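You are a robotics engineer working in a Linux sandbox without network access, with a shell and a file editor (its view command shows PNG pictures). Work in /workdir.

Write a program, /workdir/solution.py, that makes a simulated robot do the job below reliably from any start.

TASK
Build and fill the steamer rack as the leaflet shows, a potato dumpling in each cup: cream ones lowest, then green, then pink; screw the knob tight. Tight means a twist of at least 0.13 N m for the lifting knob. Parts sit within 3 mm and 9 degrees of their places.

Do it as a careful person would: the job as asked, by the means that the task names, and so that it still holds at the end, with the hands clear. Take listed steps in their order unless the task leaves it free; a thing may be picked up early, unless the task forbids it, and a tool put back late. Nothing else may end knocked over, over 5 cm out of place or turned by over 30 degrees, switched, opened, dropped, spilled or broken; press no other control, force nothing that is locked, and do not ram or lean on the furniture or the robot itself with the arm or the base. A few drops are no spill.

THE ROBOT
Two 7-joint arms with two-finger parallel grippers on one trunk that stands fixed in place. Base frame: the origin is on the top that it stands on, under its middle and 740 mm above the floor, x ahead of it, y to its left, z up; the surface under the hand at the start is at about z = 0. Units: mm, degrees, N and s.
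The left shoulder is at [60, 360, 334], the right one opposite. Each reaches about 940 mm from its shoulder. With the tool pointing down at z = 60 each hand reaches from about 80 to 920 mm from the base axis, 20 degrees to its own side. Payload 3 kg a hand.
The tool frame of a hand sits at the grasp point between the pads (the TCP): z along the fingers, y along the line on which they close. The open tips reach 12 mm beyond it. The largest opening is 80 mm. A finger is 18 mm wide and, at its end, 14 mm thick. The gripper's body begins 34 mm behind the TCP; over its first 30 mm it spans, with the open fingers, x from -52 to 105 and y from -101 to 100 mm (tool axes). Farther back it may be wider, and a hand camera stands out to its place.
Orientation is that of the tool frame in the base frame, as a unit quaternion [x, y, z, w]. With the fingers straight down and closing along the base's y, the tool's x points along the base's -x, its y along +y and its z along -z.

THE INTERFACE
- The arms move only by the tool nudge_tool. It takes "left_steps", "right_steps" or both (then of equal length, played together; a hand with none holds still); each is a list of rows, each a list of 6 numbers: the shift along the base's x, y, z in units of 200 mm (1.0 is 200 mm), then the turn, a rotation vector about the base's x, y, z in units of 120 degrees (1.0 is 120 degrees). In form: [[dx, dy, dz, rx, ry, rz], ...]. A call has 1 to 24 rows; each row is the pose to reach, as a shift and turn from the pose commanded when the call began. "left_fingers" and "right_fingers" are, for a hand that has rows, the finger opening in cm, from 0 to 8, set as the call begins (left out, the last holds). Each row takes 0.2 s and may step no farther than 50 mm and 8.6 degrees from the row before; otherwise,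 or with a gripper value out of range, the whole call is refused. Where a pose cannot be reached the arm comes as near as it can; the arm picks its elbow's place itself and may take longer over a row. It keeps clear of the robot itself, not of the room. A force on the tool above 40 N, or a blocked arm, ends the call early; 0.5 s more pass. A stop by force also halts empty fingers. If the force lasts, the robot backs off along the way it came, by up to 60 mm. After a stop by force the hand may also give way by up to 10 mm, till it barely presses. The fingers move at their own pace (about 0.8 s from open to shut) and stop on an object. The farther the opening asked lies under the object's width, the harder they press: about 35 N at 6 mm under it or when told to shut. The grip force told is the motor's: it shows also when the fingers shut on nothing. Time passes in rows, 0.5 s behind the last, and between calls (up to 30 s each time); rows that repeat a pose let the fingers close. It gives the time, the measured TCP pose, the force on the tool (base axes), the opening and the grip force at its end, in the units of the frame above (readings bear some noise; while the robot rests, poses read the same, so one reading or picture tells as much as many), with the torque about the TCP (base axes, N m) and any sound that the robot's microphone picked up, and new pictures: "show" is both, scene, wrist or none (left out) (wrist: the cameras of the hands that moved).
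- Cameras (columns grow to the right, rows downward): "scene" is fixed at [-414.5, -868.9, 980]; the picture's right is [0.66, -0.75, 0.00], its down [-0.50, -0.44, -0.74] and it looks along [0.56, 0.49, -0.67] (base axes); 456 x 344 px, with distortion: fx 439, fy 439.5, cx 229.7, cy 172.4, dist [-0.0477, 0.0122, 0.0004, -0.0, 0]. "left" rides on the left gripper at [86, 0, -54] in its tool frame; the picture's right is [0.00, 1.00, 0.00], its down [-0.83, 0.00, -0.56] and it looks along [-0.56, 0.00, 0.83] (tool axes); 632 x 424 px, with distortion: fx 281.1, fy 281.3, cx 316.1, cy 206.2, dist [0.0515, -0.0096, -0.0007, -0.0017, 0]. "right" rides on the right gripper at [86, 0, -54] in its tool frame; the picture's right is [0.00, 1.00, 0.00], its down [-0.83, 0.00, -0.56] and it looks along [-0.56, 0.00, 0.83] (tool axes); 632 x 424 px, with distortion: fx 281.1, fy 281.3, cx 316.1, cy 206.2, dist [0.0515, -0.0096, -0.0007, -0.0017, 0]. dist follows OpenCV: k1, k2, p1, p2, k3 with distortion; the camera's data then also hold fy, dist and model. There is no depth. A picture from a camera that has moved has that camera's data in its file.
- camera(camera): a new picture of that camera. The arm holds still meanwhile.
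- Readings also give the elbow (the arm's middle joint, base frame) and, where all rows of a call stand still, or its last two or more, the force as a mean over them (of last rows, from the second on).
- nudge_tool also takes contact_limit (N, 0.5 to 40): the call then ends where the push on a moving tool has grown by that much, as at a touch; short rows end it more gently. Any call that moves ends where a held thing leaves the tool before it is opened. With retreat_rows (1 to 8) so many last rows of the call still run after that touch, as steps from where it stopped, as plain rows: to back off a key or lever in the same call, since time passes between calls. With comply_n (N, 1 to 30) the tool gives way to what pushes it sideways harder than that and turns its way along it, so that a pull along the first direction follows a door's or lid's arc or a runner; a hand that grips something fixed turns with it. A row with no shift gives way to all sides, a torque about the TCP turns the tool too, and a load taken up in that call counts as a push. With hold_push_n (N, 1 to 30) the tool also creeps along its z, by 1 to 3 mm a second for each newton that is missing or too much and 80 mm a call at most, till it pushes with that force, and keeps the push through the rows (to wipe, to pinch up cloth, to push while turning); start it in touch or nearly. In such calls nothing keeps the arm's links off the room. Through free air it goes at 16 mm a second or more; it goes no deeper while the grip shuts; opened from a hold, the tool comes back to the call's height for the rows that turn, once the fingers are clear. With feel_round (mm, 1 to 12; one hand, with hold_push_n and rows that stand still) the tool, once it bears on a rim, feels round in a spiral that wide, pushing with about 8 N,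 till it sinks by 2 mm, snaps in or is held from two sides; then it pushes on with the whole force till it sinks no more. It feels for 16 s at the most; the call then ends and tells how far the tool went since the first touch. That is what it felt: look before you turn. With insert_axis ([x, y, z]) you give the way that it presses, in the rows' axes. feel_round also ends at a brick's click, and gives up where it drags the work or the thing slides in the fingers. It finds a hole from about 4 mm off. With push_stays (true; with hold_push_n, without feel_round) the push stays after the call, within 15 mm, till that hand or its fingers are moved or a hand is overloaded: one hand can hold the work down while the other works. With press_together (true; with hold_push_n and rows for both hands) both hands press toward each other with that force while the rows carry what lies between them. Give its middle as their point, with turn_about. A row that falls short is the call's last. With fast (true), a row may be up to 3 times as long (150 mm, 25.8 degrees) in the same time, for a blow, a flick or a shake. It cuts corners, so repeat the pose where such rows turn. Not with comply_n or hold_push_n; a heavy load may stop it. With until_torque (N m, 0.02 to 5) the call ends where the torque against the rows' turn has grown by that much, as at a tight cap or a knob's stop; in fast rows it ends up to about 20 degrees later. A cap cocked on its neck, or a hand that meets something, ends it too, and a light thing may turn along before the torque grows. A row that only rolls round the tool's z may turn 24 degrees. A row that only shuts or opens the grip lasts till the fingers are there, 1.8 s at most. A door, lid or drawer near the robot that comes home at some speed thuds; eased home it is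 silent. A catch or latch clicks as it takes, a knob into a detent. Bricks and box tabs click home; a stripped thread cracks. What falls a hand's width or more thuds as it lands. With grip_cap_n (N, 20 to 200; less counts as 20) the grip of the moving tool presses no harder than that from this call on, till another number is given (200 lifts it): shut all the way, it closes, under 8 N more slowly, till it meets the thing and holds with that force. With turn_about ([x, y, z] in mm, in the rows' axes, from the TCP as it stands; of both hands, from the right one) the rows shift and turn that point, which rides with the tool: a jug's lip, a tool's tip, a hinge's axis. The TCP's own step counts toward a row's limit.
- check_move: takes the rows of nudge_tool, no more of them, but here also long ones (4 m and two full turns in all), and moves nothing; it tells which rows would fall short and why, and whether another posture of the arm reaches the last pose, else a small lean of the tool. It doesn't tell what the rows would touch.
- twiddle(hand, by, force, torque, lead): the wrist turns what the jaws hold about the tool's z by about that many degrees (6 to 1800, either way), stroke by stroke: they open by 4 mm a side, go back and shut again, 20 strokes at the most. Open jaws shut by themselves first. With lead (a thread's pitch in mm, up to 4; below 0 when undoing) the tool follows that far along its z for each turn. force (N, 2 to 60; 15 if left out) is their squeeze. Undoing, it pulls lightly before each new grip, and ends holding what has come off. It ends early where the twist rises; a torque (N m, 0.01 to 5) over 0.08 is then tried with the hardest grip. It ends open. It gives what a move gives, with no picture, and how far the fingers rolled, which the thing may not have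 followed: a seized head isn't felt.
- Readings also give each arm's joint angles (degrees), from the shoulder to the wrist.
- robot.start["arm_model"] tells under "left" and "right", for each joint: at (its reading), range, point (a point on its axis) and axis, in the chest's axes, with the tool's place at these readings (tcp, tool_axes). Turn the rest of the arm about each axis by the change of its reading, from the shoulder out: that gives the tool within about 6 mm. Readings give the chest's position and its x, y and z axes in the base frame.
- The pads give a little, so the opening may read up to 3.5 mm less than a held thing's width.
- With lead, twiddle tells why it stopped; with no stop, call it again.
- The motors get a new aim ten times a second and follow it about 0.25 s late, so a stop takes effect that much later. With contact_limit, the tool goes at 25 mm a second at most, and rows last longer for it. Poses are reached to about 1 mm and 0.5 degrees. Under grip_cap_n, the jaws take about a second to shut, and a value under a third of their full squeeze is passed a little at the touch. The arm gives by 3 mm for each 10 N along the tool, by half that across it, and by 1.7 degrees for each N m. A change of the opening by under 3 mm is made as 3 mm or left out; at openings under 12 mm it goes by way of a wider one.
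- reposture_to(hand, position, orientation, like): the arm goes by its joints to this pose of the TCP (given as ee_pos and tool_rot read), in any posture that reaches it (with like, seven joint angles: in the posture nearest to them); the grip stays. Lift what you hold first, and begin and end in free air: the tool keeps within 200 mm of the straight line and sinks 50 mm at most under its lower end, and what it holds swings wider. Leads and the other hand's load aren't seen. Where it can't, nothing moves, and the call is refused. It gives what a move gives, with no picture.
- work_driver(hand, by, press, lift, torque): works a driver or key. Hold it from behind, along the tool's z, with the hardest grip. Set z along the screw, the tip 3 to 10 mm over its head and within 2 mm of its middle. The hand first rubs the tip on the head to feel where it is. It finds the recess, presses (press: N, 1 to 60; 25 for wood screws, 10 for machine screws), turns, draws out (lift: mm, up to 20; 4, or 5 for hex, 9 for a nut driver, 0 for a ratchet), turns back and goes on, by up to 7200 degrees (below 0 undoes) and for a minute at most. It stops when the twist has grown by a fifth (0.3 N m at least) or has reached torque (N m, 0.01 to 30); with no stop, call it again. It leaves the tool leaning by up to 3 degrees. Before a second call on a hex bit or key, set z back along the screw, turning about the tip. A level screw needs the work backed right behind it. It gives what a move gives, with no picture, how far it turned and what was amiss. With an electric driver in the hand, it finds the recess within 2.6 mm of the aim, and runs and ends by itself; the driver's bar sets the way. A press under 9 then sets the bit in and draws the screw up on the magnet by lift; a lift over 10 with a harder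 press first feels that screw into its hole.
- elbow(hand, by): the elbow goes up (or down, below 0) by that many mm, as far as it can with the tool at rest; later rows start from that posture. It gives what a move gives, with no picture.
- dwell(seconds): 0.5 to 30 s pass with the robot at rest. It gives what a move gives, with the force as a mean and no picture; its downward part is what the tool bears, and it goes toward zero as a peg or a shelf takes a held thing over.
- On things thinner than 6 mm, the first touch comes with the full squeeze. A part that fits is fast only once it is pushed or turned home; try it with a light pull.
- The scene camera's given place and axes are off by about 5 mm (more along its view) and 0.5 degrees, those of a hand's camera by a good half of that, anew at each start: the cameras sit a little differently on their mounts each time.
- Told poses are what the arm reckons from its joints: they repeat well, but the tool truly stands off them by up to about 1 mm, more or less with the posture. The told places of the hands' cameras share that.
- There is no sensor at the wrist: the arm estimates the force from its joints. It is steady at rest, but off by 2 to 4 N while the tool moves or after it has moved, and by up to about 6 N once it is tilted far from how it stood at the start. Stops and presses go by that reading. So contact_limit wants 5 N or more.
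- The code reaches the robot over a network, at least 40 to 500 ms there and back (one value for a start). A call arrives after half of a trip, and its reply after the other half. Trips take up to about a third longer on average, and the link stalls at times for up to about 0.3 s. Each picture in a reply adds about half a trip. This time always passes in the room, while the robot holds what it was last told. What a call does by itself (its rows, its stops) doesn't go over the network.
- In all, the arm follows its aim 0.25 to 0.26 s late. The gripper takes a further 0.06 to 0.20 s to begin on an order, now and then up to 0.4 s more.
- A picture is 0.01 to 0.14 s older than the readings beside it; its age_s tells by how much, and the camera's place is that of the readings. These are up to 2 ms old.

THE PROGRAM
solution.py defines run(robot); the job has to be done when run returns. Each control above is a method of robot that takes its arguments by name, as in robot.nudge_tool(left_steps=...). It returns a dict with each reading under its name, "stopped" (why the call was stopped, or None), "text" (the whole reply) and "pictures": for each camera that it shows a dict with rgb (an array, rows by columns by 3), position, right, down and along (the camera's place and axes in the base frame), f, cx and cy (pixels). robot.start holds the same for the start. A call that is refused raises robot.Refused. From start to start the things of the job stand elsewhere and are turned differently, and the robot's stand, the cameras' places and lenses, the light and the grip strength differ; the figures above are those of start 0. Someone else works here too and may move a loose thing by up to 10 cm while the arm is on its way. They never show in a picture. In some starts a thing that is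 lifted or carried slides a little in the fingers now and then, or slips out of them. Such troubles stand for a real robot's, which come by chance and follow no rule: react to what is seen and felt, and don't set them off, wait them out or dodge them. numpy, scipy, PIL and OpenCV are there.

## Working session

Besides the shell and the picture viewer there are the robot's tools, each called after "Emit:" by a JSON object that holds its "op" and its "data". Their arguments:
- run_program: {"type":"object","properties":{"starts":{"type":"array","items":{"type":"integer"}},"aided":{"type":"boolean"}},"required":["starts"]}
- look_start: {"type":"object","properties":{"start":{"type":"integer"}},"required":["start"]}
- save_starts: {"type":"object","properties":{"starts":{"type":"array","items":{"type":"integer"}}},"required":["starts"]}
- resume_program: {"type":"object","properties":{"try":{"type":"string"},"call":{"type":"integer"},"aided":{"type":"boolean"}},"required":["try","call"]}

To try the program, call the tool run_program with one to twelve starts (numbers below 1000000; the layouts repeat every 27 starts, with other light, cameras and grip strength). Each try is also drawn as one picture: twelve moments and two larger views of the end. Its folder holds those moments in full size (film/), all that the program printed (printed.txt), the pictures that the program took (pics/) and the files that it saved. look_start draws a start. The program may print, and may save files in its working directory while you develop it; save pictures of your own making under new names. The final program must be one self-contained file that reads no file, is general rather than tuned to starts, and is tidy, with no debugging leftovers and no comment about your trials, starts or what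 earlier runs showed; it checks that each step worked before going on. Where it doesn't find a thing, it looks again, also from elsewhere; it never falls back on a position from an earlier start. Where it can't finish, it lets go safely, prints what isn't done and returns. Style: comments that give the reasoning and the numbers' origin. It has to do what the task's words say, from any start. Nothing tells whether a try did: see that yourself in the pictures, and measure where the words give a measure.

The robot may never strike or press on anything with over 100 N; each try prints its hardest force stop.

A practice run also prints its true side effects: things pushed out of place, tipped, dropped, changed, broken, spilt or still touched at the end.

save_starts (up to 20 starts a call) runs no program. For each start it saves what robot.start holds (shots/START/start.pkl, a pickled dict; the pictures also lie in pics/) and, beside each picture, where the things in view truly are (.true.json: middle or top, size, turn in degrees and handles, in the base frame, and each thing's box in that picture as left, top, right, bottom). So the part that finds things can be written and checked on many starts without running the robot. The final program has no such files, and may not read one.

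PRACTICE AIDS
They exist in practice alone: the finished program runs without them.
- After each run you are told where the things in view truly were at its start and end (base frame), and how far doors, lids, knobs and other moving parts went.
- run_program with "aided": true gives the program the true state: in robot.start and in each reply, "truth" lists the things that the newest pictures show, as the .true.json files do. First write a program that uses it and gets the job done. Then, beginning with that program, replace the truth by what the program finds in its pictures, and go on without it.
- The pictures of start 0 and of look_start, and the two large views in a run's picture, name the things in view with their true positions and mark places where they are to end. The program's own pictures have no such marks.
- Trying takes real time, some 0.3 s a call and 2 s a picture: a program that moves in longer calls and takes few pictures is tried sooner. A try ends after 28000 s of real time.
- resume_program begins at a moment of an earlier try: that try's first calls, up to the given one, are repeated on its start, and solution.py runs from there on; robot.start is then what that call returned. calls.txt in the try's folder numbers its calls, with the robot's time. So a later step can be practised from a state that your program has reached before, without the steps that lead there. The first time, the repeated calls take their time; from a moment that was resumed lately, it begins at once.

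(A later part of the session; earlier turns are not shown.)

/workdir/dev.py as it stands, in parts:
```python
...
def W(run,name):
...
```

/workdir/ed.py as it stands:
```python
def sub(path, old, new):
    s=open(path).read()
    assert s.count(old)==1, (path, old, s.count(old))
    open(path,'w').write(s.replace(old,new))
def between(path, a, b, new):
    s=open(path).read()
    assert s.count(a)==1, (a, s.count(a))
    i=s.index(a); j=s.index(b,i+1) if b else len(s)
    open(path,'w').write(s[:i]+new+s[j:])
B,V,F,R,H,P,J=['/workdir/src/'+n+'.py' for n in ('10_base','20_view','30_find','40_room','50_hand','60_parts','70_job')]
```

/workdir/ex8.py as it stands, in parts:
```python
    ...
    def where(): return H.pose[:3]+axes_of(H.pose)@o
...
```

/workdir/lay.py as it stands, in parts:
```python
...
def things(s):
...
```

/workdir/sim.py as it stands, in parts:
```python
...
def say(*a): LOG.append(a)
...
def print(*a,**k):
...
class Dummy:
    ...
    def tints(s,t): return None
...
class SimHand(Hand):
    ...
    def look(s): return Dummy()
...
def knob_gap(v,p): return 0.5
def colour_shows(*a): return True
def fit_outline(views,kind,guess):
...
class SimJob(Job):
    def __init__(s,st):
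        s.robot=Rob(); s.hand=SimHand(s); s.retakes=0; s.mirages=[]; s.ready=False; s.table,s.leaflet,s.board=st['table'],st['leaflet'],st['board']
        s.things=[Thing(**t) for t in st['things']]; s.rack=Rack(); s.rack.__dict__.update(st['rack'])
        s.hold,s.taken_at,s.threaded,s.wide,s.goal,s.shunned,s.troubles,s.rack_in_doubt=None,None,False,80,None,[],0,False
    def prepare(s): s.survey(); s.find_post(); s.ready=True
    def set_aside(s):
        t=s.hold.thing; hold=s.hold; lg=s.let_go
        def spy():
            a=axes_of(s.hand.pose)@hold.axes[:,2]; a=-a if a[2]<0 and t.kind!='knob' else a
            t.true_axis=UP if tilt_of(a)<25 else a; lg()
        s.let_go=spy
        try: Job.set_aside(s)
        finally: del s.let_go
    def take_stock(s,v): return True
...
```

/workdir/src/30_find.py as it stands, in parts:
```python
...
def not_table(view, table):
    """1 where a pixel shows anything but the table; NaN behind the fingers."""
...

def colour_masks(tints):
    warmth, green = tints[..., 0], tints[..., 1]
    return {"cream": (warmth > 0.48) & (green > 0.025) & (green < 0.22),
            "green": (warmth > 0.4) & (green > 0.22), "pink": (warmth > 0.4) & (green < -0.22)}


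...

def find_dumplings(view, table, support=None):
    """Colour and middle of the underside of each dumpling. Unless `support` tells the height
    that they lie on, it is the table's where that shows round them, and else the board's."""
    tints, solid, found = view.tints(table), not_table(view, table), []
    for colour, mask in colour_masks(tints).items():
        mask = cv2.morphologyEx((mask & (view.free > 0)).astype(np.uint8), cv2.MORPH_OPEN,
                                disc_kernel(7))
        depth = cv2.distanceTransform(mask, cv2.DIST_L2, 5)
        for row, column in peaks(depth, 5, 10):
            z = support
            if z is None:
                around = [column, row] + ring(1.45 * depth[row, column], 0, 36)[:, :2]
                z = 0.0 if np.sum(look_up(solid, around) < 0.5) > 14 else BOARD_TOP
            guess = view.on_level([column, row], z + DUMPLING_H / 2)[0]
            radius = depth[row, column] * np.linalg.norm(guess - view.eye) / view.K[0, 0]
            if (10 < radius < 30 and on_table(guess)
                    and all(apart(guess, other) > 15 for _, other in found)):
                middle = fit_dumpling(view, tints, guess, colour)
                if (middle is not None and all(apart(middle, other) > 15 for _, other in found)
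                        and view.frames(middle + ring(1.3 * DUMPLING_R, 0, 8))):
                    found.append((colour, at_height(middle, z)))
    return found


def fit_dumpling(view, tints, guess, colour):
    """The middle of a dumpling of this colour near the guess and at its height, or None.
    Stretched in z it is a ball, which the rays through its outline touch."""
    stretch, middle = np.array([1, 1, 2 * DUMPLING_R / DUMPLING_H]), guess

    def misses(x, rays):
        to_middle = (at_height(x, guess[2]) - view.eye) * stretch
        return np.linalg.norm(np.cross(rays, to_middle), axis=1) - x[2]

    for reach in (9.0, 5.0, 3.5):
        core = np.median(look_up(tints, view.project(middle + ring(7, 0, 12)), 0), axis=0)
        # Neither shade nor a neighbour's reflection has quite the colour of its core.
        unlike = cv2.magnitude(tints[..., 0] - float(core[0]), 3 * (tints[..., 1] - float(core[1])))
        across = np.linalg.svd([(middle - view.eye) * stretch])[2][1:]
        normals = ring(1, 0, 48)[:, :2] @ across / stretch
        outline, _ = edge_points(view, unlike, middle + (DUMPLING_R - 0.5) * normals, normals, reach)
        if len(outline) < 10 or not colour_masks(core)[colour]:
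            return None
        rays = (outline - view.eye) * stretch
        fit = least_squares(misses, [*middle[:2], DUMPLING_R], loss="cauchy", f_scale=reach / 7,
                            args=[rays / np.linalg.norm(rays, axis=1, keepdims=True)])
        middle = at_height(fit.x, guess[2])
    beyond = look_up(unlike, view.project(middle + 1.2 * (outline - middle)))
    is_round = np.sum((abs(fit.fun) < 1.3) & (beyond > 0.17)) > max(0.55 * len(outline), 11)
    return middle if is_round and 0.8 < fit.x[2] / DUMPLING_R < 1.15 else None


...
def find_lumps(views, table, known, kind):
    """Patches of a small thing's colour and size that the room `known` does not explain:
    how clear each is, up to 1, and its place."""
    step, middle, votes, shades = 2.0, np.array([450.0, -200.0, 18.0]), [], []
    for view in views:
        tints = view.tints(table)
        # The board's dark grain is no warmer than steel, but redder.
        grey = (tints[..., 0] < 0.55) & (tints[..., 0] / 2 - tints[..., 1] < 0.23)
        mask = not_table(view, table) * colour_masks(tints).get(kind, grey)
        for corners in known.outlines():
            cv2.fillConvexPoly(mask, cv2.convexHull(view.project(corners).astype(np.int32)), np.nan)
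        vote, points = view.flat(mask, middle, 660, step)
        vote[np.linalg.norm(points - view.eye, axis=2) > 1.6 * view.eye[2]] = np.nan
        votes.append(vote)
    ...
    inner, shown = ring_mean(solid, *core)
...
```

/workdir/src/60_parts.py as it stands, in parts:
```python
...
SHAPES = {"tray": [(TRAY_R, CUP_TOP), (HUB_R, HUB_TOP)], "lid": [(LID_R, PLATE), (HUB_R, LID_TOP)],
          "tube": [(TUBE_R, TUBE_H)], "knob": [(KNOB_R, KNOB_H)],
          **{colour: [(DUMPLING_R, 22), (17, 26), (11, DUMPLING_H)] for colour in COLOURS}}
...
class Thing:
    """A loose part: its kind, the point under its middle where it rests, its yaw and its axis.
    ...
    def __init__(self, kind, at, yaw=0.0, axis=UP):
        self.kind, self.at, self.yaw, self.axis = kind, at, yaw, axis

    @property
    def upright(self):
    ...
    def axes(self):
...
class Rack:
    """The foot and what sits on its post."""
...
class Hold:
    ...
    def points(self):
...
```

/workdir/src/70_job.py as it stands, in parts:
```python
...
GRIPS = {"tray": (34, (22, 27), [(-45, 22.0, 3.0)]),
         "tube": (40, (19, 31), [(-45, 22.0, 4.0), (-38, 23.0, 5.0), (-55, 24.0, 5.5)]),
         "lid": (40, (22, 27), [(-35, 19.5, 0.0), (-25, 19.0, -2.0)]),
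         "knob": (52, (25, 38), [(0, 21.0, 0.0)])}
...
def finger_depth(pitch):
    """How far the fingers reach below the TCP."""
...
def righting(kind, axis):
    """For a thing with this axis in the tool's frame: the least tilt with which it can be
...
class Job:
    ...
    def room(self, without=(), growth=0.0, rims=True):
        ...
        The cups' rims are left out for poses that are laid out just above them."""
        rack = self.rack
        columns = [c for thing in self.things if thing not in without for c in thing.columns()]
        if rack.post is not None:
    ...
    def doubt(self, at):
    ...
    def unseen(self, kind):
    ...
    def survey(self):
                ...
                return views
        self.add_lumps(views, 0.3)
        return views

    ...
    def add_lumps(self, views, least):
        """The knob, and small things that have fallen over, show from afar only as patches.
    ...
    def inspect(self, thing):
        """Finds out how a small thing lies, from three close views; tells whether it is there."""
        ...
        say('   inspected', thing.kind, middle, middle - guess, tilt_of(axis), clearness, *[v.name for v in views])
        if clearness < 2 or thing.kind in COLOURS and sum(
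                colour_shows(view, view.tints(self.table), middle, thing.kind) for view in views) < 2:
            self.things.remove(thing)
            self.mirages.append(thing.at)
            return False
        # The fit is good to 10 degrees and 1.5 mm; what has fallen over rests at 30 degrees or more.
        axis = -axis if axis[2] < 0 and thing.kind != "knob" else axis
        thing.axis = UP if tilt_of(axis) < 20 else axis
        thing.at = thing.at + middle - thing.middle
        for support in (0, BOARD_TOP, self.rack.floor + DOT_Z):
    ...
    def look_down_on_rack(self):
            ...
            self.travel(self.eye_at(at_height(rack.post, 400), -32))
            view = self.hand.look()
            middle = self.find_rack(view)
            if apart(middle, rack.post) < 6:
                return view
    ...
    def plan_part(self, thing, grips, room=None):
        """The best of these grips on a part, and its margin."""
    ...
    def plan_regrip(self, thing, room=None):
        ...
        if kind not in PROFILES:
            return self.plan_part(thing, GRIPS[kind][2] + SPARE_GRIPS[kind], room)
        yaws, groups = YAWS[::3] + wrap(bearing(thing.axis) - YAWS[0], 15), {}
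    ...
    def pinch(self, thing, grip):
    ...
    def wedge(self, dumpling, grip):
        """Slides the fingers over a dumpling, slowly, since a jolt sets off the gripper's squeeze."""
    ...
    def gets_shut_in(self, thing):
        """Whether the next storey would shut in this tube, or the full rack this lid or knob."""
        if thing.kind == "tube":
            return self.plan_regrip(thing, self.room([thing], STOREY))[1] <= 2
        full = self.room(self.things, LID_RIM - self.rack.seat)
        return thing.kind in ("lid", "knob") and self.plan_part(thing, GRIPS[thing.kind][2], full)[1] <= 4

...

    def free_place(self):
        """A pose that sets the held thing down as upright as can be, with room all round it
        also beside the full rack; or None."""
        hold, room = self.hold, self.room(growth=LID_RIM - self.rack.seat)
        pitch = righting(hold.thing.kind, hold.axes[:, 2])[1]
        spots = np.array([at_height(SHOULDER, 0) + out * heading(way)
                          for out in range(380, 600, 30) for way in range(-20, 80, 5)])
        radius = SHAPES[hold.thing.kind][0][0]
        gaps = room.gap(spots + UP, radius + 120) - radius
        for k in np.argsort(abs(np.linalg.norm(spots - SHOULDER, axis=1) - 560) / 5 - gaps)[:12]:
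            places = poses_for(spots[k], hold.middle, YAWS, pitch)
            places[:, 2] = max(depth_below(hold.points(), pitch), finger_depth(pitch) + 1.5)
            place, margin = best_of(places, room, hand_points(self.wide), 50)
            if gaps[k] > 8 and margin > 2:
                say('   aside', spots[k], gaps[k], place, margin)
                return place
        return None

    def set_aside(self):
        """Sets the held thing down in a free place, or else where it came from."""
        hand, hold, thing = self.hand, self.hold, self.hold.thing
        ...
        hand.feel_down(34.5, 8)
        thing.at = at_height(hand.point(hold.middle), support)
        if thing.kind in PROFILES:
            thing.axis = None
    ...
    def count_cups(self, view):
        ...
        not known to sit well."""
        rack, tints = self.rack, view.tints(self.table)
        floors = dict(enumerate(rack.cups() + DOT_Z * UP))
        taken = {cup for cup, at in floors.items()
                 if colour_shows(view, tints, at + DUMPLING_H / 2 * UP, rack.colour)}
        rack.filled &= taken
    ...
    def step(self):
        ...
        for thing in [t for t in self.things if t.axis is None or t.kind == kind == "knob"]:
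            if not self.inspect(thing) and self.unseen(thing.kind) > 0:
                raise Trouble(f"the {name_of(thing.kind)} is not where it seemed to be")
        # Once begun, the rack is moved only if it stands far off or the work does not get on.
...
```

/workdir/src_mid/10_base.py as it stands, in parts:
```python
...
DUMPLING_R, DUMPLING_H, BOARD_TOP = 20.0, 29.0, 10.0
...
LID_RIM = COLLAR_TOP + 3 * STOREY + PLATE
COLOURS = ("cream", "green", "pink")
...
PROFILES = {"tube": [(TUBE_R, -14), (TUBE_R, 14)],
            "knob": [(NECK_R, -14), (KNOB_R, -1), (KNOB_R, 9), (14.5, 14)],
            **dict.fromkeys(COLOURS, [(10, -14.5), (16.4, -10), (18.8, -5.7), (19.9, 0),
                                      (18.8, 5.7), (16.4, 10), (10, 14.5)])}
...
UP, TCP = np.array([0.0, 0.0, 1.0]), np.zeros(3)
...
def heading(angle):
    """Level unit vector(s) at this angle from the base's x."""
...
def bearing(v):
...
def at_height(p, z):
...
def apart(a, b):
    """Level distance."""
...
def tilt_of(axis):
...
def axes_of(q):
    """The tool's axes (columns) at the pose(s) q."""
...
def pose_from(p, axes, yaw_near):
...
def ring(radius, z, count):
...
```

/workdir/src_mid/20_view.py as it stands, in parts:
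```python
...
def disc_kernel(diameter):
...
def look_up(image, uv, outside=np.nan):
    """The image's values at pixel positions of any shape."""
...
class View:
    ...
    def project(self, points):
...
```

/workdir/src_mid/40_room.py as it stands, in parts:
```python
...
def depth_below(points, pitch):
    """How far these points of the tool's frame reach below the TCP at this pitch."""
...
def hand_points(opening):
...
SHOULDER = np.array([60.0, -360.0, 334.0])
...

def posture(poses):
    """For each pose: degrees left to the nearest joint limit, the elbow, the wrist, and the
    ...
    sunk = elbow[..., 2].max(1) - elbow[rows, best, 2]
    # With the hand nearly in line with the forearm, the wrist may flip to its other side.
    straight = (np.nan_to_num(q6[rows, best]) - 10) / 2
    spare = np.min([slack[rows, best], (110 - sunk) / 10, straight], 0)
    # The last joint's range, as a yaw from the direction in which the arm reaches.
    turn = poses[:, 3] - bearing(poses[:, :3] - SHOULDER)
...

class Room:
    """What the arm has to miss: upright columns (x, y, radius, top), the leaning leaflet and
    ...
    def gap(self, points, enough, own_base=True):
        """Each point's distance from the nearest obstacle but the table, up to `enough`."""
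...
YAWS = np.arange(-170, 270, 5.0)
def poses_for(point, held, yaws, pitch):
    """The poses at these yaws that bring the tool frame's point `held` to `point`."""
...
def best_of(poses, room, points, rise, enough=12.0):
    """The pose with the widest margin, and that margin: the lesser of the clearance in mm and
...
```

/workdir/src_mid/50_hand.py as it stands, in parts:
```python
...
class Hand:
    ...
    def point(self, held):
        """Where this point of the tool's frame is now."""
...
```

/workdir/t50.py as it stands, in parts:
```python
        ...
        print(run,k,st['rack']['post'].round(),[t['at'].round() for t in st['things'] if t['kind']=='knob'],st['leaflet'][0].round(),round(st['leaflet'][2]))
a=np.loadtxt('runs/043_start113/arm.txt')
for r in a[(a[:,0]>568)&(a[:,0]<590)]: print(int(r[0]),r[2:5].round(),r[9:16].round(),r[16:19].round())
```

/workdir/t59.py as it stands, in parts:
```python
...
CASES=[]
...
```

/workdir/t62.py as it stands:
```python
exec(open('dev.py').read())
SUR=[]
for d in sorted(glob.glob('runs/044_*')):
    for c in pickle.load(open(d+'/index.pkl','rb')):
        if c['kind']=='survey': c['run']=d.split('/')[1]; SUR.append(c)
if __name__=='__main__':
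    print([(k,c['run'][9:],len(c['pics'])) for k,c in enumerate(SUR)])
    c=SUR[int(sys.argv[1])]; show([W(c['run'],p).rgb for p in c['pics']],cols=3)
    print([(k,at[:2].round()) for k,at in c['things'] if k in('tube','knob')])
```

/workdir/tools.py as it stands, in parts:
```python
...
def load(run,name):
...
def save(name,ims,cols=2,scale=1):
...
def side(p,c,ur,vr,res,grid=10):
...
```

```bash
cd /workdir && cat > t66.py <<'EOF'
exec(open('dev.py').read())
for d in sorted(glob.glob('runs/04[23]_*')):
    A=np.loadtxt(d+'/arm.txt'); q=A[:,9:16]; k=q[:,5].argmin()
    low=A[q[:,5]<12]
    print(d[5:],'min q6 %.0f'%q[k,5],'n<12',len(low),'n<5',(q[:,5]<5).sum(),'at call',int(A[k,0]),A[k,2:5].round(),q[k].round(),'max|q5| %.0f'%abs(q[:,4]).max())
EOF
python t66.py | cut -c1-170 | head -30
```

```text
042_start101 min q6 13 n<12 0 n<5 0 at call 847 [251.  37.  21.] [ 88.  25. -17. 144.  33.  13. -55.] max|q5| 94
042_start102 min q6 15 n<12 0 n<5 0 at call 949 [250.  41.  21.] [ 92.  26. -20. 143.  37.  15. -57.] max|q5| 76
042_start103 min q6 -4 n<12 5 n<5 3 at call 796 [247.  39.  23.] [ 47.  26.  22. 148.  42.  -4. -75.] max|q5| 67
042_start104 min q6 -5 n<12 5 n<5 3 at call 823 [247.  42.  24.] [ 52.  25.  16. 150.  27.  -5. -51.] max|q5| 65
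042_start105 min q6 13 n<12 0 n<5 0 at call 868 [250.  36.  21.] [ 85.  25. -15. 145.  29.  13. -52.] max|q5| 74
042_start106 min q6 -2 n<12 4 n<5 3 at call 869 [343. -23.  22.] [ 45.  26.  14. 144.  68.  -2. -86.] max|q5| 76
042_start93 min q6 14 n<12 0 n<5 0 at call 790 [364.  -2.  20.] [ 37.  27.  10. 140. -18.  14. -16.] max|q5| 65
042_start94 min q6 9 n<12 4 n<5 0 at call 864 [ 485. -364.   22.] [  4.  22.  -3. 149.   7.   9. -31.] max|q5| 111
042_start96 min q6 12 n<12 0 n<5 0 at call 679 [246.  40.  21.] [ 82.  25. -12. 145.  26.  12. -49.] max|q5| 79
042_start97 min q6 30 n<12 0 n<5 0 at call 142 [ 437. -259.   53.] [ -4.  15.  14. 149.  44.  30.  34.] max|q5| 66
042_start98 min q6 13 n<12 0 n<5 0 at call 800 [243.  40.  22.] [ 90.  25. -18. 144.  33.  13. -54.] max|q5| 96
042_start99 min q6 9 n<12 3 n<5 0 at call 712 [ 451. -429.   22.] [ 12.  22. -14. 152.  37.   9. -32.] max|q5| 77
043_start109 min q6 5 n<12 11 n<5 0 at call 337 [221. -15.  22.] [ 54.  20.   6. 156. -25.   5.  -6.] max|q5| 87
043_start111 min q6 3 n<12 8 n<5 2 at call 59 [ 508. -290.   22.] [ 12.  26.  -9. 143. -55.   3.  89.] max|q5| 68
043_start112 min q6 6 n<12 6 n<5 0 at call 64 [ 543. -284.   22.] [  1.  28.  11. 139.  36.   6. -80.] max|q5| 65
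043_start113 min q6 -33 n<12 10 n<5 10 at call 771 [ 339. -311.  156.] [ -91.   43.  104.  157.  129.  -33. -194.] max|q5| 129
043_start115 min q6 -8 n<12 16 n<5 15 at call 108 [ 545. -299.   23.] [ 49.  38. -43. 140. -52.  -8. 104.] max|q5| 96
043_start119 min q6 -8 n<12 19 n<5 9 at call 308 [265.  -5.  23.] [ 36.  25.  25. 155.  27.  -8. -58.] max|q5| 65
043_start122 min q6 1 n<12 6 n<5 4 at call 55 [ 496. -316.   23.] [ 10.  25. -12. 145. -64.   1.  94.] max|q5| 66
043_start124 min q6 12 n<12 1 n<5 0 at call 56 [ 509. -399.   21.] [  1.  24.  -4. 144.   8.  12. -35.] max|q5| 62
043_start127 min q6 23 n<12 0 n<5 0 at call 182 [ 419. -312.   53.] [ -7.  12.  13. 155.  70.  23.  32.] max|q5| 70
043_start128 min q6 8 n<12 3 n<5 0 at call 62 [ 581. -453.   22.] [ -2.  31.  -3. 132.  48.   8. -72.] max|q5| 87
043_start132 min q6 17 n<12 0 n<5 0 at call 66 [ 600. -505.   22.] [  2.  35. -13. 125.  52.  17. -78.] max|q5| 74
043_start134 min q6 18 n<12 0 n<5 0 at call 109 [ 570. -313.   21.] [  4.  30.   1. 132.  -1.  18. -14.] max|q5| 68
```

```bash
cd /workdir && cat > t66.py <<'EOF'
exec(open('dev.py').read())
src=open('src/40_room.py').read(); i=src.index('def posture'); j=src.index('class Room')
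exec(src[i:j].replace('def posture','def post2').replace('    # The last joint','    return q6[rows,best],q5[rows,best],slack[rows,best],sunk\n    #'))
A=np.loadtxt('runs/043_start113/arm.txt')
for a in A[(A[:,0]>735)&(A[:,0]<775)]:
    q=pose_from(a[2:5],Rotation.from_quat(a[5:9]).as_matrix(),40)
    print(int(a[0]),q[:5].round(),a[9:16].round(),np.ravel(post2(q[None])).round())
EOF
python t66.py | cut -c1-170 | awk 'NR%2==0' | head -30
```

```text
(no output)
```

```bash
cd /workdir && sed -i 's/(A\[:,0\]>735)&(A\[:,0\]<775)/(A[:,0]>752)\&(A[:,0]<775)/' t66.py && python t66.py 2>&1 | cut -c1-170 | head -30; awk '$1>760 && $1<775' runs/043_start113/arm.txt | cut -c1-120 | head -5; wc -l runs/043_start113/arm.txt
```

```text
771 [ 339. -311.  156.   70.   20.] [ -91.   43.  104.  157.  129.  -33. -194.] [52. 76. -1. 51.]
771.000 884.300 338.900 -310.700 156.000 -0.565 0.806 0.098 0.144 -90.900 43.000 103.500 156.900 128.900 -32.800 -194.00
393 runs/043_start113/arm.txt
```

```bash
cd /workdir && sed -i 's/A\[(A\[:,0\]>752)&(A\[:,0\]<775)\]/A[A[:,0]<=771][-14:]/' t66.py && python t66.py 2>&1 | cut -c1-170 | head -30
```

```text
552 [ 454. -132.  332.   -0.  -38.] [-26.  10.  52. 110.  10.  98.  27.] [100.  16.  64.   0.]
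555 [455. 167. 331.  -0. -38.] [ 19.  49.  47.  60.  -1. 104.  60.] [107.  24.  58.   0.]
556 [454. 168. 332.  -0. -38.] [ 29.  44.  27.  59.  12. 104.  54.] [107.  24.  58.   0.]
559 [ 420. -157.  190.   65.  -25.] [ 10.   2.  24. 137. -15.  63. -22.] [63. 12. 37.  0.]
562 [ 410. -116.  190.   65.  -25.] [ 13.   5.  26. 134. -14.  66. -17.] [65. 10. 40.  0.]
565 [ 372. -133.  190.   65.  -25.] [ 14.  -2.  27. 142. -10.  63. -19.] [64. 13. 32.  0.]
568 [ 394. -223.  268.  120.   -0.] [ 22. -28.  -0. 157.  -0.  51. -97.] [51.  2. 17.  0.]
571 [ 339. -310.   63.   70.   20.] [  23.    2.   -8.  168.   94.   17. -148.] [-5. 86.  7.  0.]
572 [ 339. -312.   54.   70.   20.] [  23.    5.   -8.  166.  100.   17. -153.] [-19.  78.   7.   4.]
574 [ 340. -311.   37.   70.   20.] [  23.   10.   -8.  164.  106.   18. -160.] [-25.  67.   6.   4.]
575 [ 339. -310.   21.   70.   20.] [  23.   14.   -9.  161.  111.   20. -165.] [-27.  58.   6.   4.]
576 [ 339. -310.   21.   70.   20.] [  23.   14.   -9.  162.  112.   20. -166.] [-27.  55.   5.   2.]
577 [ 339. -311.   56.   70.   20.] [  23.    5.   -8.  166.  100.   17. -153.] [-21.  77.   6.   4.]
771 [ 339. -311.  156.   70.   20.] [ -91.   43.  104.  157.  129.  -33. -194.] [52. 76. -1. 51.]
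```

```bash
cd /workdir && cat > t66.py <<'EOF'
exec(open('dev.py').read())
src=open('src/40_room.py').read(); i=src.index('def posture'); j=src.index('class Room')
exec(src[i:j].replace('def posture','def post2').replace('    # The last joint','    return q6[rows,best],q5[rows,best],slack[rows,best],sunk\n    #'))
out=[]
for d in sorted(glob.glob('runs/04[23]_*')):
    A=np.loadtxt(d+'/arm.txt')
    Q=np.array([pose_from(a[2:5],Rotation.from_quat(a[5:9]).as_matrix(),40) for a in A]); m=post2(Q)[0]; k=np.nanargmin(m)
    out.append('%s:%.0f/%.0f(p%.0f)'%(d[14:],m[k],A[k,14],Q[k,4]))
print(*out)
EOF
python t66.py 2>&1 | cut -c1-700
```

```text
101:-2/14(p24) 102:11/15(p-0) 103:2/-4(p12) 104:-6/-5(p12) 105:11/13(p-0) 106:-7/-2(p12) 93:13/14(p-0) 94:-26/38(p-45) 96:11/12(p0) 97:27/31(p-25) 98:-6/15(p24) 99:6/9(p-0) 109:4/5(p-0) 111:3/3(p12) 112:6/6(p12) 113:-27/20(p20) 115:-7/-8(p24) 119:-8/-8(p11) 122:1/3(p12) 124:11/12(p-0) 127:23/24(p-25) 128:5/8(p12) 132:10/17(p12) 134:18/18(p-0)
```

```bash
cd /workdir && python - <<'EOF'
from ed import *
sub(R,'(np.nan_to_num(q6[rows, best]) - 10) / 2','(np.nan_to_num(q6[rows, best]) + 12) / 2')
sub(R,"# With the hand nearly in line with the forearm, the wrist may flip to its other side.","# With the hand bent back past the forearm's line, the wrist may flip to its other side.")
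sub(P,'''        self.kind, self.at, self.yaw, self.axis = kind, at, yaw, axis
''','''        self.kind, self.at, self.yaw, self.axis = kind, at, yaw, axis
        self.shifted = False
''')
sub(J,'''        """Whether the next storey would shut in this tube, or the full rack this lid or knob."""
        if thing.kind == "tube":''','''        """Whether the next storey would shut in this tube, or the full rack this lid or knob."""
        if thing.shifted or thing.kind not in ("tube", "lid", "knob"):
            return False
        if thing.kind == "tube":''')
sub(J,'''        return thing.kind in ("lid", "knob") and self.plan_part(''','''        return self.plan_part(''')
sub(J,'''        thing.at = at_height(hand.point(hold.middle), support)
''','''        thing.at, thing.shifted = at_height(hand.point(hold.middle), support), True
''')
between(J,'    def free_place(self):','    def set_aside','''    def free_place(self):
        """A pose that sets the held thing down as upright as can be, where it can be taken
        again also from beside the full rack; or None."""
        hold, kind, room = self.hold, self.hold.thing.kind, self.room(growth=LID_RIM - self.rack.seat)
        pitch, radius = righting(kind, hold.axes[:, 2])[1], SHAPES[kind][0][0]
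        spots = np.array([at_height(SHOULDER, 0) + out * heading(way)
                          for out in range(380, 600, 30) for way in range(-20, 80, 5)])
        gaps = room.gap(spots + UP, radius + 120) - radius
        for k in np.argsort(abs(np.linalg.norm(spots - SHOULDER, axis=1) - 560) / 5 - gaps)[:24]:
            places = poses_for(spots[k], hold.middle, YAWS, pitch)
            places[:, 2] = max(depth_below(hold.points(), pitch), finger_depth(pitch) + 1.5)
            place, margin = best_of(places, room, hand_points(self.wide), 50)
            there = Thing(kind, spots[k], bearing(axes_of(place) @ hold.axes[:, 0]))
            if gaps[k] > 8 and margin > 2 and (
                    kind in COLOURS or self.plan_part(there, GRIPS[kind][2], room)[1] > 4):
                say('   aside', spots[k], gaps[k], place, margin)
                return place
        return None

''')
for f in ('/workdir/dbg.py','/workdir/sim.py','/workdir/dev.py'):
    s=open(f).read().replace('Thing(**t)','Thing(**{k:v for k,v in t.items() if k!="shifted"})'); open(f,'w').write(s)
EOF
(timeout 575 python sim.py 0 2 0 > s0.txt 2>&1 & timeout 575 python sim.py 1 2 0 > s1.txt 2>&1; wait); cat s0.txt s1.txt | cut -c1-170 | head -50
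```

```text
layout 0 seed 0 [] next None min plan 6.4 spare 5.3 aside 1 stand 1 rows 4767 cpu 40
layout 2 seed 0 [] next None min plan 6.2 spare 5.3 aside 1 stand 1 rows 4772 cpu 40
layout 4 seed 0 [] next None min plan 5.9 spare 2.9 aside 1 stand 1 rows 4727 cpu 39
layout 6 seed 0 [] next None min plan 6.4 spare 1.6 aside 0 stand 1 rows 4434 cpu 40
layout 8 seed 0 [] next None min plan 6.5 spare 1.4 aside 1 stand 1 rows 4820 cpu 41
layout 10 seed 0 [] next None min plan 6.4 spare 5.8 aside 0 stand 1 rows 4328 cpu 38
layout 12 seed 0 [] next None min plan 5.8 spare 5.8 aside 1 stand 1 rows 4761 cpu 41
layout 14 seed 0 [] next None min plan 5.6 spare 5.8 aside 1 stand 1 rows 4798 cpu 41
layout 16 seed 0 [] next None min plan 6.2 spare 5.7 aside 1 stand 1 rows 4789 cpu 40
layout 18 seed 0 [] next None min plan 6.3 spare 5.7 aside 0 stand 1 rows 4421 cpu 42
layout 20 seed 0 [] next None min plan 6.5 spare 4.5 aside 1 stand 1 rows 4810 cpu 43
layout 22 seed 0 [] next None min plan 7.0 spare 1.5 aside 3 stand 1 rows 5595 cpu 48
layout 24 seed 0 [] next None min plan 7.4 spare 0.6 aside 2 stand 1 rows 5154 cpu 43
layout 1 seed 0 [] next None min plan 5.7 spare 5.6 aside 1 stand 1 rows 4821 cpu 40
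layout 3 seed 0 [] next None min plan 5.9 spare 3.2 aside 2 stand 1 rows 5228 cpu 44
layout 5 seed 0 [] next None min plan 6.4 spare 5.3 aside 2 stand 1 rows 5243 cpu 47
layout 7 seed 0 [] next None min plan 7.4 spare 1.8 aside 2 stand 1 rows 5083 cpu 48
layout 9 seed 0 [] next None min plan 6.8 spare 5.9 aside 1 stand 1 rows 4794 cpu 40
layout 11 seed 0 [] next None min plan 7.3 spare 4.3 aside 1 stand 1 rows 4789 cpu 42
layout 13 seed 0 [] next None min plan 7.3 spare 5.6 aside 1 stand 1 rows 4693 cpu 42
layout 15 seed 0 [] next None min plan 6.8 spare 5.9 aside 1 stand 1 rows 4760 cpu 42
layout 17 seed 0 [] next None min plan 5.1 spare 4.1 aside 1 stand 1 rows 4842 cpu 40
layout 19 seed 0 [] next None min plan 5.8 spare 1.6 aside 2 stand 1 rows 5063 cpu 44
layout 21 seed 0 [] next None min plan 6.2 spare 5.8 aside 1 stand 1 rows 4847 cpu 44
layout 23 seed 0 [] next None min plan 6.5 spare 5.9 aside 1 stand 1 rows 4767 cpu 43
layout 25 seed 0 [] next None min plan 6.4 spare 5.8 aside 1 stand 1 rows 4819 cpu 41
```

```bash
cd /workdir && (timeout 575 python sim.py 0 2 50 > s0.txt 2>&1 & timeout 575 python sim.py 1 2 51 > s1.txt 2>&1; wait); cat s0.txt s1.txt | sed 's/array//g; s/min plan//' | cut -c1-170 | head -50
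```

```text
layout 0 seed 50 [('knob58', ([ 480., -356.])), ('cream90', ([ 319., -134.]))] next None  6.3 spare 5.4 aside 2 stand 1 rows 5386 cpu 48
layout 2 seed 50 [('cream90', ([ 321., -142.])), ('knob90', ([ 357., -325.]))] next None  6.3 spare 5.2 aside 2 stand 1 rows 5415 cpu 43
layout 4 seed 50 [('green40', ([ 381., -121.])), ('green90', ([ 453., -238.]))] next None  5.9 spare 2.9 aside 3 stand 1 rows 5733 cpu 44
layout 6 seed 50 [('knob58', ([ 422., -365.])), ('knob58', ([ 420., -158.]))] next None  6.3 spare 5.8 aside 1 stand 1 rows 4920 cpu 40
layout 8 seed 50 [('knob0', ([ 481., -182.])), ('knob180', ([ 523., -129.]))] next None  6.5 spare 1.4 aside 3 stand 1 rows 5560 cpu 42
layout 10 seed 50 [('knob0', ([ 456., -117.])), ('knob58', ([ 490., -261.]))] next None  6.4 spare 2.4 aside 1 stand 1 rows 4915 cpu 43
layout 12 seed 50 [('knob58', ([ 505., -307.])), ('knob90', ([ 466., -135.]))] next None  5.8 spare 5.3 aside 2 stand 1 rows 5289 cpu 46
layout 14 seed 50 [('knob90', ([ 391., -345.])), ('green0', ([ 442., -284.]))] next None  5.8 spare 5.7 aside 1 stand 1 rows 5028 cpu 39
layout 16 seed 50 [('knob90', ([ 488., -439.])), ('knob58', ([ 507., -467.]))] next None  6.2 spare 5.7 aside 1 stand 1 rows 4934 cpu 38
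layout 18 seed 50 [('knob90', ([ 397., -144.])), ('knob0', ([ 433., -137.]))] next None  6.4 spare 5.7 aside 1 stand 1 rows 4862 cpu 42
layout 20 seed 50 [('knob180', ([ 563., -199.])), ('knob58', ([ 508., -334.]))] next None  6.4 spare 4.5 aside 1 stand 1 rows 4803 cpu 42
layout 22 seed 50 [('green60', ([ 361., -314.])), ('pink60', ([ 468., -235.]))] next None  7.1 spare 4.9 aside 4 stand 1 rows 6308 cpu 44
layout 24 seed 50 [('knob180', ([ 304., -153.])), ('cream0', ([ 272., -281.]))] next None  7.4 spare 5.6 aside 2 stand 1 rows 5331 cpu 43
layout 1 seed 51 [('knob180', ([ 420., -397.])), ('tube90', ([ 145., -231.]))] next None  5.8 spare 2.0 aside 4 stand 1 rows 5972 cpu 48
layout 3 seed 51 [('knob58', ([ 512., -259.])), ('tube90', ([ 235., -147.]))] next None  5.9 spare 1.4 aside 3 stand 1 rows 5889 cpu 46
layout 5 seed 51 [('knob180', ([ 426., -250.])), ('knob90', ([ 391., -269.]))] next None  6.5 spare 5.8 aside 1 stand 1 rows 4976 cpu 44
layout 7 seed 51 [('cream40', ([ 295., -288.])), ('knob180', ([ 491., -194.]))] next None  7.4 spare 2.3 aside 5 stand 1 rows 6589 cpu 43
layout 9 seed 51 [('cream60', ([ 304., -119.])), ('knob180', ([ 464., -382.]))] next None  6.8 spare 6.0 aside 3 stand 1 rows 5845 cpu 44
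layout 11 seed 51 [('cream0', ([ 420., -228.])), ('green0', ([ 246., -244.]))] next None  -50.0 spare 2.2 aside 2 stand 2 rows 5411 cpu 45
layout 13 seed 51 [('knob180', ([ 399., -290.])), ('knob180', ([ 268., -160.]))] next None  7.3 spare 0.6 aside 3 stand 1 rows 5564 cpu 45
layout 15 seed 51 [('knob90', ([ 489., -280.])), ('cream40', ([ 279., -227.]))] next None  6.7 spare 0.5 aside 3 stand 1 rows 5671 cpu 41
layout 17 seed 51 [('knob180', ([ 461., -239.])), ('tube90', ([ 231., -175.]))] next None  5.1 spare 4.4 aside 5 stand 1 rows 6741 cpu 45
layout 19 seed 51 [('tube0', ([ 481., -217.])), ('tube0', ([109., -73.]))] next None  5.8 spare 4.6 aside 0 stand 1 rows 4758 cpu 40
layout 21 seed 51 [('tube0', ([ 193., -193.])), ('knob180', ([ 421., -118.]))] next None  6.2 spare 5.8 aside 3 stand 1 rows 5695 cpu 44
layout 23 seed 51 [('knob180', ([ 595., -254.])), ('green40', ([ 309., -133.]))] next None  6.5 spare 3.0 aside 3 stand 1 rows 5649 cpu 42
```

```bash
cd /workdir && cat > t67.py <<'EOF'
exec(open('t59.py').read().split("if __name__")[0])
import time
rng=np.random.default_rng(0); part=int(sys.argv[1]); rows=[]
for c in [c for c in CASES if len(c['pics'])==3][part::2]:
    vs=[W(c['run'],p) for p in c['pics']]; C=np.array(c['truth']['centre'],float); t0=time.time(); kind=c['kind']
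    if kind=='lid': continue
    m,a,s=fit_outline(vs,kind,at_height(C,16)+np.r_[rng.uniform(-7,7,2),0]); dt=time.time()-t0
    t=tilt_of(a); T=c['truth']['tilt']
    if kind!='knob': t,T=min(t,180-t),min(T,180-T)
    f=fit_outline(vs,kind,at_height(C,16)+60*heading(rng.uniform(0,360)))[2] if len(rows)%2==0 else np.nan
    rows.append((kind,t-T,np.linalg.norm(m-C),s,f,dt,T,c['run'][9:]+':'+c['pics'][0]))
pickle.dump(rows,open('t67_%d.pkl'%part,'wb'))
EOF
(timeout 570 python t67.py 0 & timeout 570 python t67.py 1; wait); python - <<'EOF'
import pickle,numpy as np
R=pickle.load(open('/workdir/t67_0.pkl','rb'))+pickle.load(open('/workdir/t67_1.pkl','rb'))
for k in ('tube','knob','d'):
    r=[x for x in R if x[0]==k or k=='d' and x[0] not in('tube','knob')]; A=np.array([x[1:7] for x in r])
    print(k,len(r),'tilt err',np.percentile(abs(A[:,0]),[50,90,100]).round(),'pos',np.percentile(A[:,1],[50,90,100]).round(1),'clear',np.sort(A[:,2])[[0,1,2,len(A)//2]].round(1),'false',np.sort(A[~np.isnan(A[:,3]),3]).round(1),'t',A[:,4].mean().round(1))
print([(x[0],x[7],round(x[1]),round(x[2],1),round(x[3],1),round(x[6])) for x in R if abs(x[1])>10 or x[2]>2.5 or x[3]<2.3])
EOF
```

```text
tube 13 tilt err [1. 2. 2.] pos [0.9 1.2 1.8] clear [3.3 3.6 3.7 3.8] false [2.5 2.7 3.  3.  3.3 4.8] t 2.6
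knob 4 tilt err [0. 1. 1.] pos [0.5 0.8 0.8] clear [3.  3.3 5.3 5.3] false [2.2 2.6 2.7] t 3.4
d 49 tilt err [ 5. 10. 37.] pos [0.7 1.7 2.9] clear [2.5 2.7 2.8 3.7] false [1.5 1.8 1.8 1.8 1.9 1.9 1.9 2.  2.  2.  2.1 2.1 2.2 2.2 2.2 2.2 2.3 2.3
 2.4 2.4 2.5 2.6 2.8 3.1 4.3] t 1.7
[('green', '60:049', 37, np.float64(2.9), np.float64(2.5), 0), ('cream', '60:059', 11, np.float64(0.3), np.float64(3.8), 0), ('pink', '64:051', 11, np.float64(1.5), np.float64(3.7), 0), ('cream', '54:075', 11, np.float64(0.6), np.float64(3.2), 0), ('cream', '60:067', 11, np.float64(0.6), np.float64(3.6), 0)]
```

```bash
cd /workdir && python - <<'EOF'
from ed import *
between(F,'def colour_masks(','def find_dumplings(','''def colour_mask(tints, kind):
    """Where the tints are those of a small thing of this kind."""
    warmth, green = tints[..., 0], tints[..., 1]
    if kind not in COLOURS:
        # The board's dark grain is no warmer than steel, but redder.
        return (warmth > 0.1) & (warmth < 0.55) & (warmth / 2 - green < 0.23)
    if kind == "cream":
        return (warmth > 0.48) & (green > 0.025) & (green < 0.22)
    return (warmth > 0.4) & (green > 0.22 if kind == "green" else green < -0.22)


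def colour_shows(view, tints, middle, kind):
    """Whether the colour of a small thing of this kind fills the place round this point."""
    return colour_mask(look_up(tints, view.project(middle + ring(10, 0, 12))), kind).mean() > 0.6


''')
sub(F,'''    for colour, mask in colour_masks(tints).items():
        mask = cv2.morphologyEx((mask & (view.free > 0)).astype(np.uint8), cv2.MORPH_OPEN,
                                disc_kernel(7))
''','''    for colour in COLOURS:
        mask = (colour_mask(tints, colour) & (view.free > 0)).astype(np.uint8)
        mask = cv2.morphologyEx(mask, cv2.MORPH_OPEN, disc_kernel(7))
''')
sub(F,'not colour_masks(core)[colour]','not colour_mask(core, colour)')
sub(F,'''        tints = view.tints(table)
        # The board's dark grain is no warmer than steel, but redder.
        grey = (tints[..., 0] < 0.55) & (tints[..., 0] / 2 - tints[..., 1] < 0.23)
        mask = not_table(view, table) * colour_masks(tints).get(kind, grey)
''','''        mask = np.where(view.free > 0, colour_mask(view.tints(table), kind), np.nan).astype(np.float32)
''')
sub(J,'''        if clearness < 2 or thing.kind in COLOURS and sum(
                colour_shows(view, view.tints(self.table), middle, thing.kind) for view in views) < 2:
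''','''        shown = sum(colour_shows(view, view.tints(self.table), middle, thing.kind) for view in views)
        if clearness < 2.2 or shown < 2:
''')
sub(J,'''        self.add_lumps(views, 0.3)
''','''        self.add_lumps(views, -np.inf)
''')
sub(J,'''            if not self.inspect(thing) and self.unseen(thing.kind) > 0:
''','''            # What stays missing may lie under something, and come to light later.
            if not self.inspect(thing) and self.unseen(thing.kind) > 0 and self.doubt(thing.at) < 2:
''')
sub(J,'''        self.things.remove(thing)
        if thing.kind in COLOURS:
            self.wedge(thing, grip)
        else:
            self.pinch(thing, grip)
''','''        self.things.remove(thing)
        try:
            (self.wedge if thing.kind in COLOURS else self.pinch)(thing, grip)
        except Trouble:
            self.mirages += [thing.at] * (thing.kind in PROFILES)
            raise
''')
EOF
grep -n "colour_masks" src/*.py; cat > t68.py <<'EOF'
exec(open('t59.py').read().split("if __name__")[0])
out={}
for c in [c for c in CASES if len(c['pics'])==3 and c['kind']!='lid']:
    vs=[W(c['run'],p) for p in c['pics']]; C=np.array(c['truth']['centre'],float); kind=c['kind']
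    sh=sorted(colour_mask(look_up(v.tints(c['table']),v.project(C+ring(10,0,12))),kind).mean() for v in vs)
    out.setdefault(kind,[]).append(round(float(sh[1]),2))
for k,v in out.items(): print(k,sorted(v))
EOF
python t68.py | cut -c1-200
cat > t63.py <<'EOF'
exec(open('t62.py').read().split("if __name__")[0])
L=[]
def say(*a): L.append(a)
for n,c in list(enumerate(SUR))[int(sys.argv[1])::int(sys.argv[2])]:
    vs=[W(c['run'],p) for p in c['pics']]; L.clear()
    job=Job.__new__(Job); job.things=[]; job.board=list(c['board']); job.rack=Rack(); job.leaflet=c['leaflet']; job.table=c['table']; job.shunned=[]; job.rack_in_doubt=False; job.mirages=[]; job.ready=False
    job.take_stock(vs); job.add_lumps(vs,-9); s=''
    for a in L:
        for sc,at in zip(a[3::2],a[4::2]):
            d=min(apart(at,p) for k,p in c['things'] if k==a[1]) if any(k==a[1] for k,p in c['things']) else 999
            s+=' %s%s %.2f/%d'%('*'*(a[2]<0),a[1][:2],sc,d)
    print(n,c['run'][9:],s,{k[:2]:job.unseen(k) for k in SHAPES if job.unseen(k)})
EOF
(python t63.py 0 2 > s0.txt 2>&1 & python t63.py 1 2 > s1.txt 2>&1; wait); sort -n s0.txt s1.txt | cut -c1-150 | head -40
```

```text
tube [0.33, 0.33, 0.42, 0.42, 0.67, 0.75, 0.83, 0.92, 0.92, 0.92, 1.0, 1.0, 1.0]
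pink [1.0, 1.0, 1.0, 1.0, 1.0, 1.0, 1.0, 1.0, 1.0, 1.0, 1.0, 1.0, 1.0, 1.0, 1.0, 1.0]
green [1.0, 1.0, 1.0, 1.0, 1.0, 1.0, 1.0, 1.0, 1.0, 1.0, 1.0, 1.0, 1.0, 1.0, 1.0, 1.0]
cream [1.0, 1.0, 1.0, 1.0, 1.0, 1.0, 1.0, 1.0, 1.0, 1.0, 1.0, 1.0, 1.0, 1.0, 1.0, 1.0, 1.0]
knob [0.92, 1.0, 1.0, 1.0]
0 109  tu 1.00/263 tu 0.99/4 kn 1.00/999 {}
1 109  tu 1.00/100 tu 1.00/3 tu 0.99/3 kn 1.00/999 {}
2 109  tu 1.00/1 tu 1.00/100 tu 0.99/1 kn 1.00/999 {}
3 109  tu 0.99/2 tu 0.93/41 tu 0.92/5 kn 1.00/999 {}
4 109  tu 0.99/1 tu 0.92/41 tu 0.90/1 kn 1.00/999 pi 1.00/295 {}
5 122  kn 0.99/999 {}
6 122  kn 0.99/999 {}
7 122  kn 1.00/999 {}
8 122  kn 1.00/999 {}
9 122  kn 1.00/999 {}
10 128  tu 0.68/320 kn 0.95/8 *tu 0.54/13 {}
11 128  tu 0.70/132 kn 1.00/5 {'tu': 1}
12 128  tu 1.00/51 tu 0.73/433 kn 0.96/4 *tu 0.73/433 {}
13 128  tu 1.00/53 tu 0.70/252 kn 1.00/2 *tu 0.48/431 {}
14 128  tu 1.00/51 tu 0.70/250 kn 1.00/4 *tu 0.47/11 {}
15 54  tu 1.00/260 tu 0.99/2 tu 0.97/1 kn 0.98/999 {}
16 54  tu 1.00/258 tu 1.00/2 tu 0.99/89 kn 0.97/999 {}
17 54  tu 1.00/277 tu 0.99/3 tu 0.96/158 kn 0.97/999 {}
18 54  tu 1.00/196 tu 0.99/3 tu 0.96/112 kn 0.98/999 {}
19 54  tu 1.00/196 tu 0.99/3 tu 0.96/114 kn 0.96/999 {'gr': 1}
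20 58  tu 0.99/1 tu 0.96/8 kn 0.98/999 {}
21 58  tu 0.99/1 tu 0.96/7 kn 0.97/999 {}
22 58  tu 0.99/1 tu 0.96/8 kn 0.98/999 {}
23 58  tu 0.99/2 tu 0.95/8 kn 0.98/999 {}
24 58  tu 0.98/7 tu 0.96/8 kn 0.97/999 {}
25 59  kn 0.98/999 {}
26 59  kn 0.97/999 {}
27 59  kn 0.98/999 {}
28 59  kn 0.97/999 {}
29 59  kn 0.99/999 {}
30 60  tu 1.00/3 tu 1.00/3 kn 0.98/999 {}
31 60  tu 1.00/2 tu 0.99/2 kn 0.98/999 {}
32 60  tu 1.00/2 tu 1.00/2 kn 0.98/999 {}
33 60  tu 1.00/3 tu 0.99/3 kn 0.99/999 {}
34 60  tu 1.00/5 tu 0.99/3 kn 0.98/999 {'gr': 1, 'pi': 1}
35 64  tu 1.00/335 tu 1.00/2 kn 0.99/999 {}
36 64  tu 1.00/337 tu 1.00/2 kn 1.00/999 {}
37 64  tu 1.00/335 tu 1.00/2 kn 1.00/999 {}
38 64  tu 1.00/336 tu 1.00/4 kn 0.99/999 {}
39 64  tu 1.00/336 tu 0.98/2 kn 0.98/999 {}
```

```bash
cd /workdir && python - <<'EOF'
from ed import *
sub(F,'''def colour_shows(view, tints, middle, kind):
    """Whether the colour of a small thing of this kind fills the place round this point."""
    return colour_mask(look_up(tints, view.project(middle + ring(10, 0, 12))), kind).mean() > 0.6
''','''def colour_share(view, table, middle, kind):
    """How much of the place round this point has the colour of a small thing of this kind."""
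    return colour_mask(look_up(view.tints(table), view.project(middle + ring(10, 0, 12))), kind).mean()
''')
sub(J,'''        shown = sum(colour_shows(view, view.tints(self.table), middle, thing.kind) for view in views)
        if clearness < 2.2 or shown < 2:
''','''        # Steel mirrors the table, so as little as a third of a tube may look grey.
        shares = [colour_share(view, self.table, middle, thing.kind) for view in views]
        if clearness < 2.2 or np.median(shares) < (0.2 if thing.kind == "tube" else 0.6):
''')
sub(J,'''        view = self.hand.look()
        return colour_shows(view, view.tints(self.table), self.hand.point(self.hold.middle), kind)
''','''        return colour_share(self.hand.look(), self.table, self.hand.point(self.hold.middle), kind) > 0.6
''')
sub(J,'''        rack, tints = self.rack, view.tints(self.table)
''','''        rack = self.rack
''')
sub(J,'''colour_shows(view, tints, at + DUMPLING_H / 2 * UP, rack.colour)}''','''colour_share(view, self.table, at + DUMPLING_H / 2 * UP, rack.colour) > 0.6}''')
sub('/workdir/sim.py','def colour_shows(*a): return True','def colour_share(*a): return 1')
EOF
grep -n colour_shows src/*.py; for r in 54 60; do grep -E "^(D (gr|pi)|lost|trouble)" runs/044_start$r/log.txt | cut -c1-130; done; ls runs/044_start60 | grep -v pkl
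```

```text
lost knob
lost tube
trouble a move was cut short: stopped in row 4 (right hand): the force on the tool passed its limit at 40 N (the readings are from
trouble there is no clear way
trouble there is no clear way
trouble there is no clear way
trouble there is no clear way
trouble there is no clear way
D pink 224 24 rolled 163 [510.0, -114.0, 19.0] [40.0, 38.0, 29.0] 58.0 66 ['043', '044', '045']
D green 39 46 rolled 26 [584.0, -216.0, 15.0] [40.0, 38.0, 29.0] -80.0 0 ['048', '049', '050']
trouble a move was cut short: stopped in row 5 (right hand): the force on the tool passed its limit at 40 N (the readings are from
D green 103 17 rolled 122 [588.0, -291.0, 15.0] [40.0, 38.0, 29.0] -82.0 0 ['054', '055']
D pink 44 -9 rolled 161 [341.0, -10.0, 18.0] [40.0, 38.0, 29.0] -91.0 134 ['058', '059', '060']
lost green
D pink 42 -10 rolled 80 [533.0, -555.0, 18.0] [40.0, 38.0, 29.0] -85.0 105 ['065', '066', '067']
lost lid
trouble there is no clear way
lost knob
trouble a move was cut short: stopped in row 3 (right hand): the force on the tool passed its limit at 40 N (the readings are from
trouble no room
trouble there is no clear way
trouble no room
trouble there is no clear way
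trouble no room
trouble there is no clear way
trouble no room
trouble there is no clear way
D pink 148 -11 rolled 130 [366.0, -359.0, 29.0] [40.0, 38.0, 29.0] -76.0 97 ['038', '039', '040']
D green 44 69 rolled 45 [591.0, -332.0, 19.0] [40.0, 38.0, 29.0] -19.0 66 ['043', '044', '045']
D green 154 7 rolled 150 [676.0, -412.0, 15.0] [40.0, 38.0, 29.0] -129.0 0 ['049', '050', '051']
trouble a move was cut short: out of reach
D green 221 13 rolled 117 [580.0, -314.0, 15.0] [40.0, 38.0, 29.0] 47.0 0 ['054', '055', '056']
lost pink
trouble the fingers do not press on the dumpling
lost lid
trouble there is no clear way
arm.txt
calls.txt
film
film.png
log.txt
pics
printed.txt
solution.py
```

```bash
cd /workdir && python t62.py 34 >/dev/null; python - <<'EOF'
from PIL import Image
im=Image.open('/workdir/v/a.png'); print(im.size); im.resize((im.size[0]*3//4,im.size[1]*3//4)).save('/workdir/v/a.png')
EOF
```

```text
(1896, 848)
```

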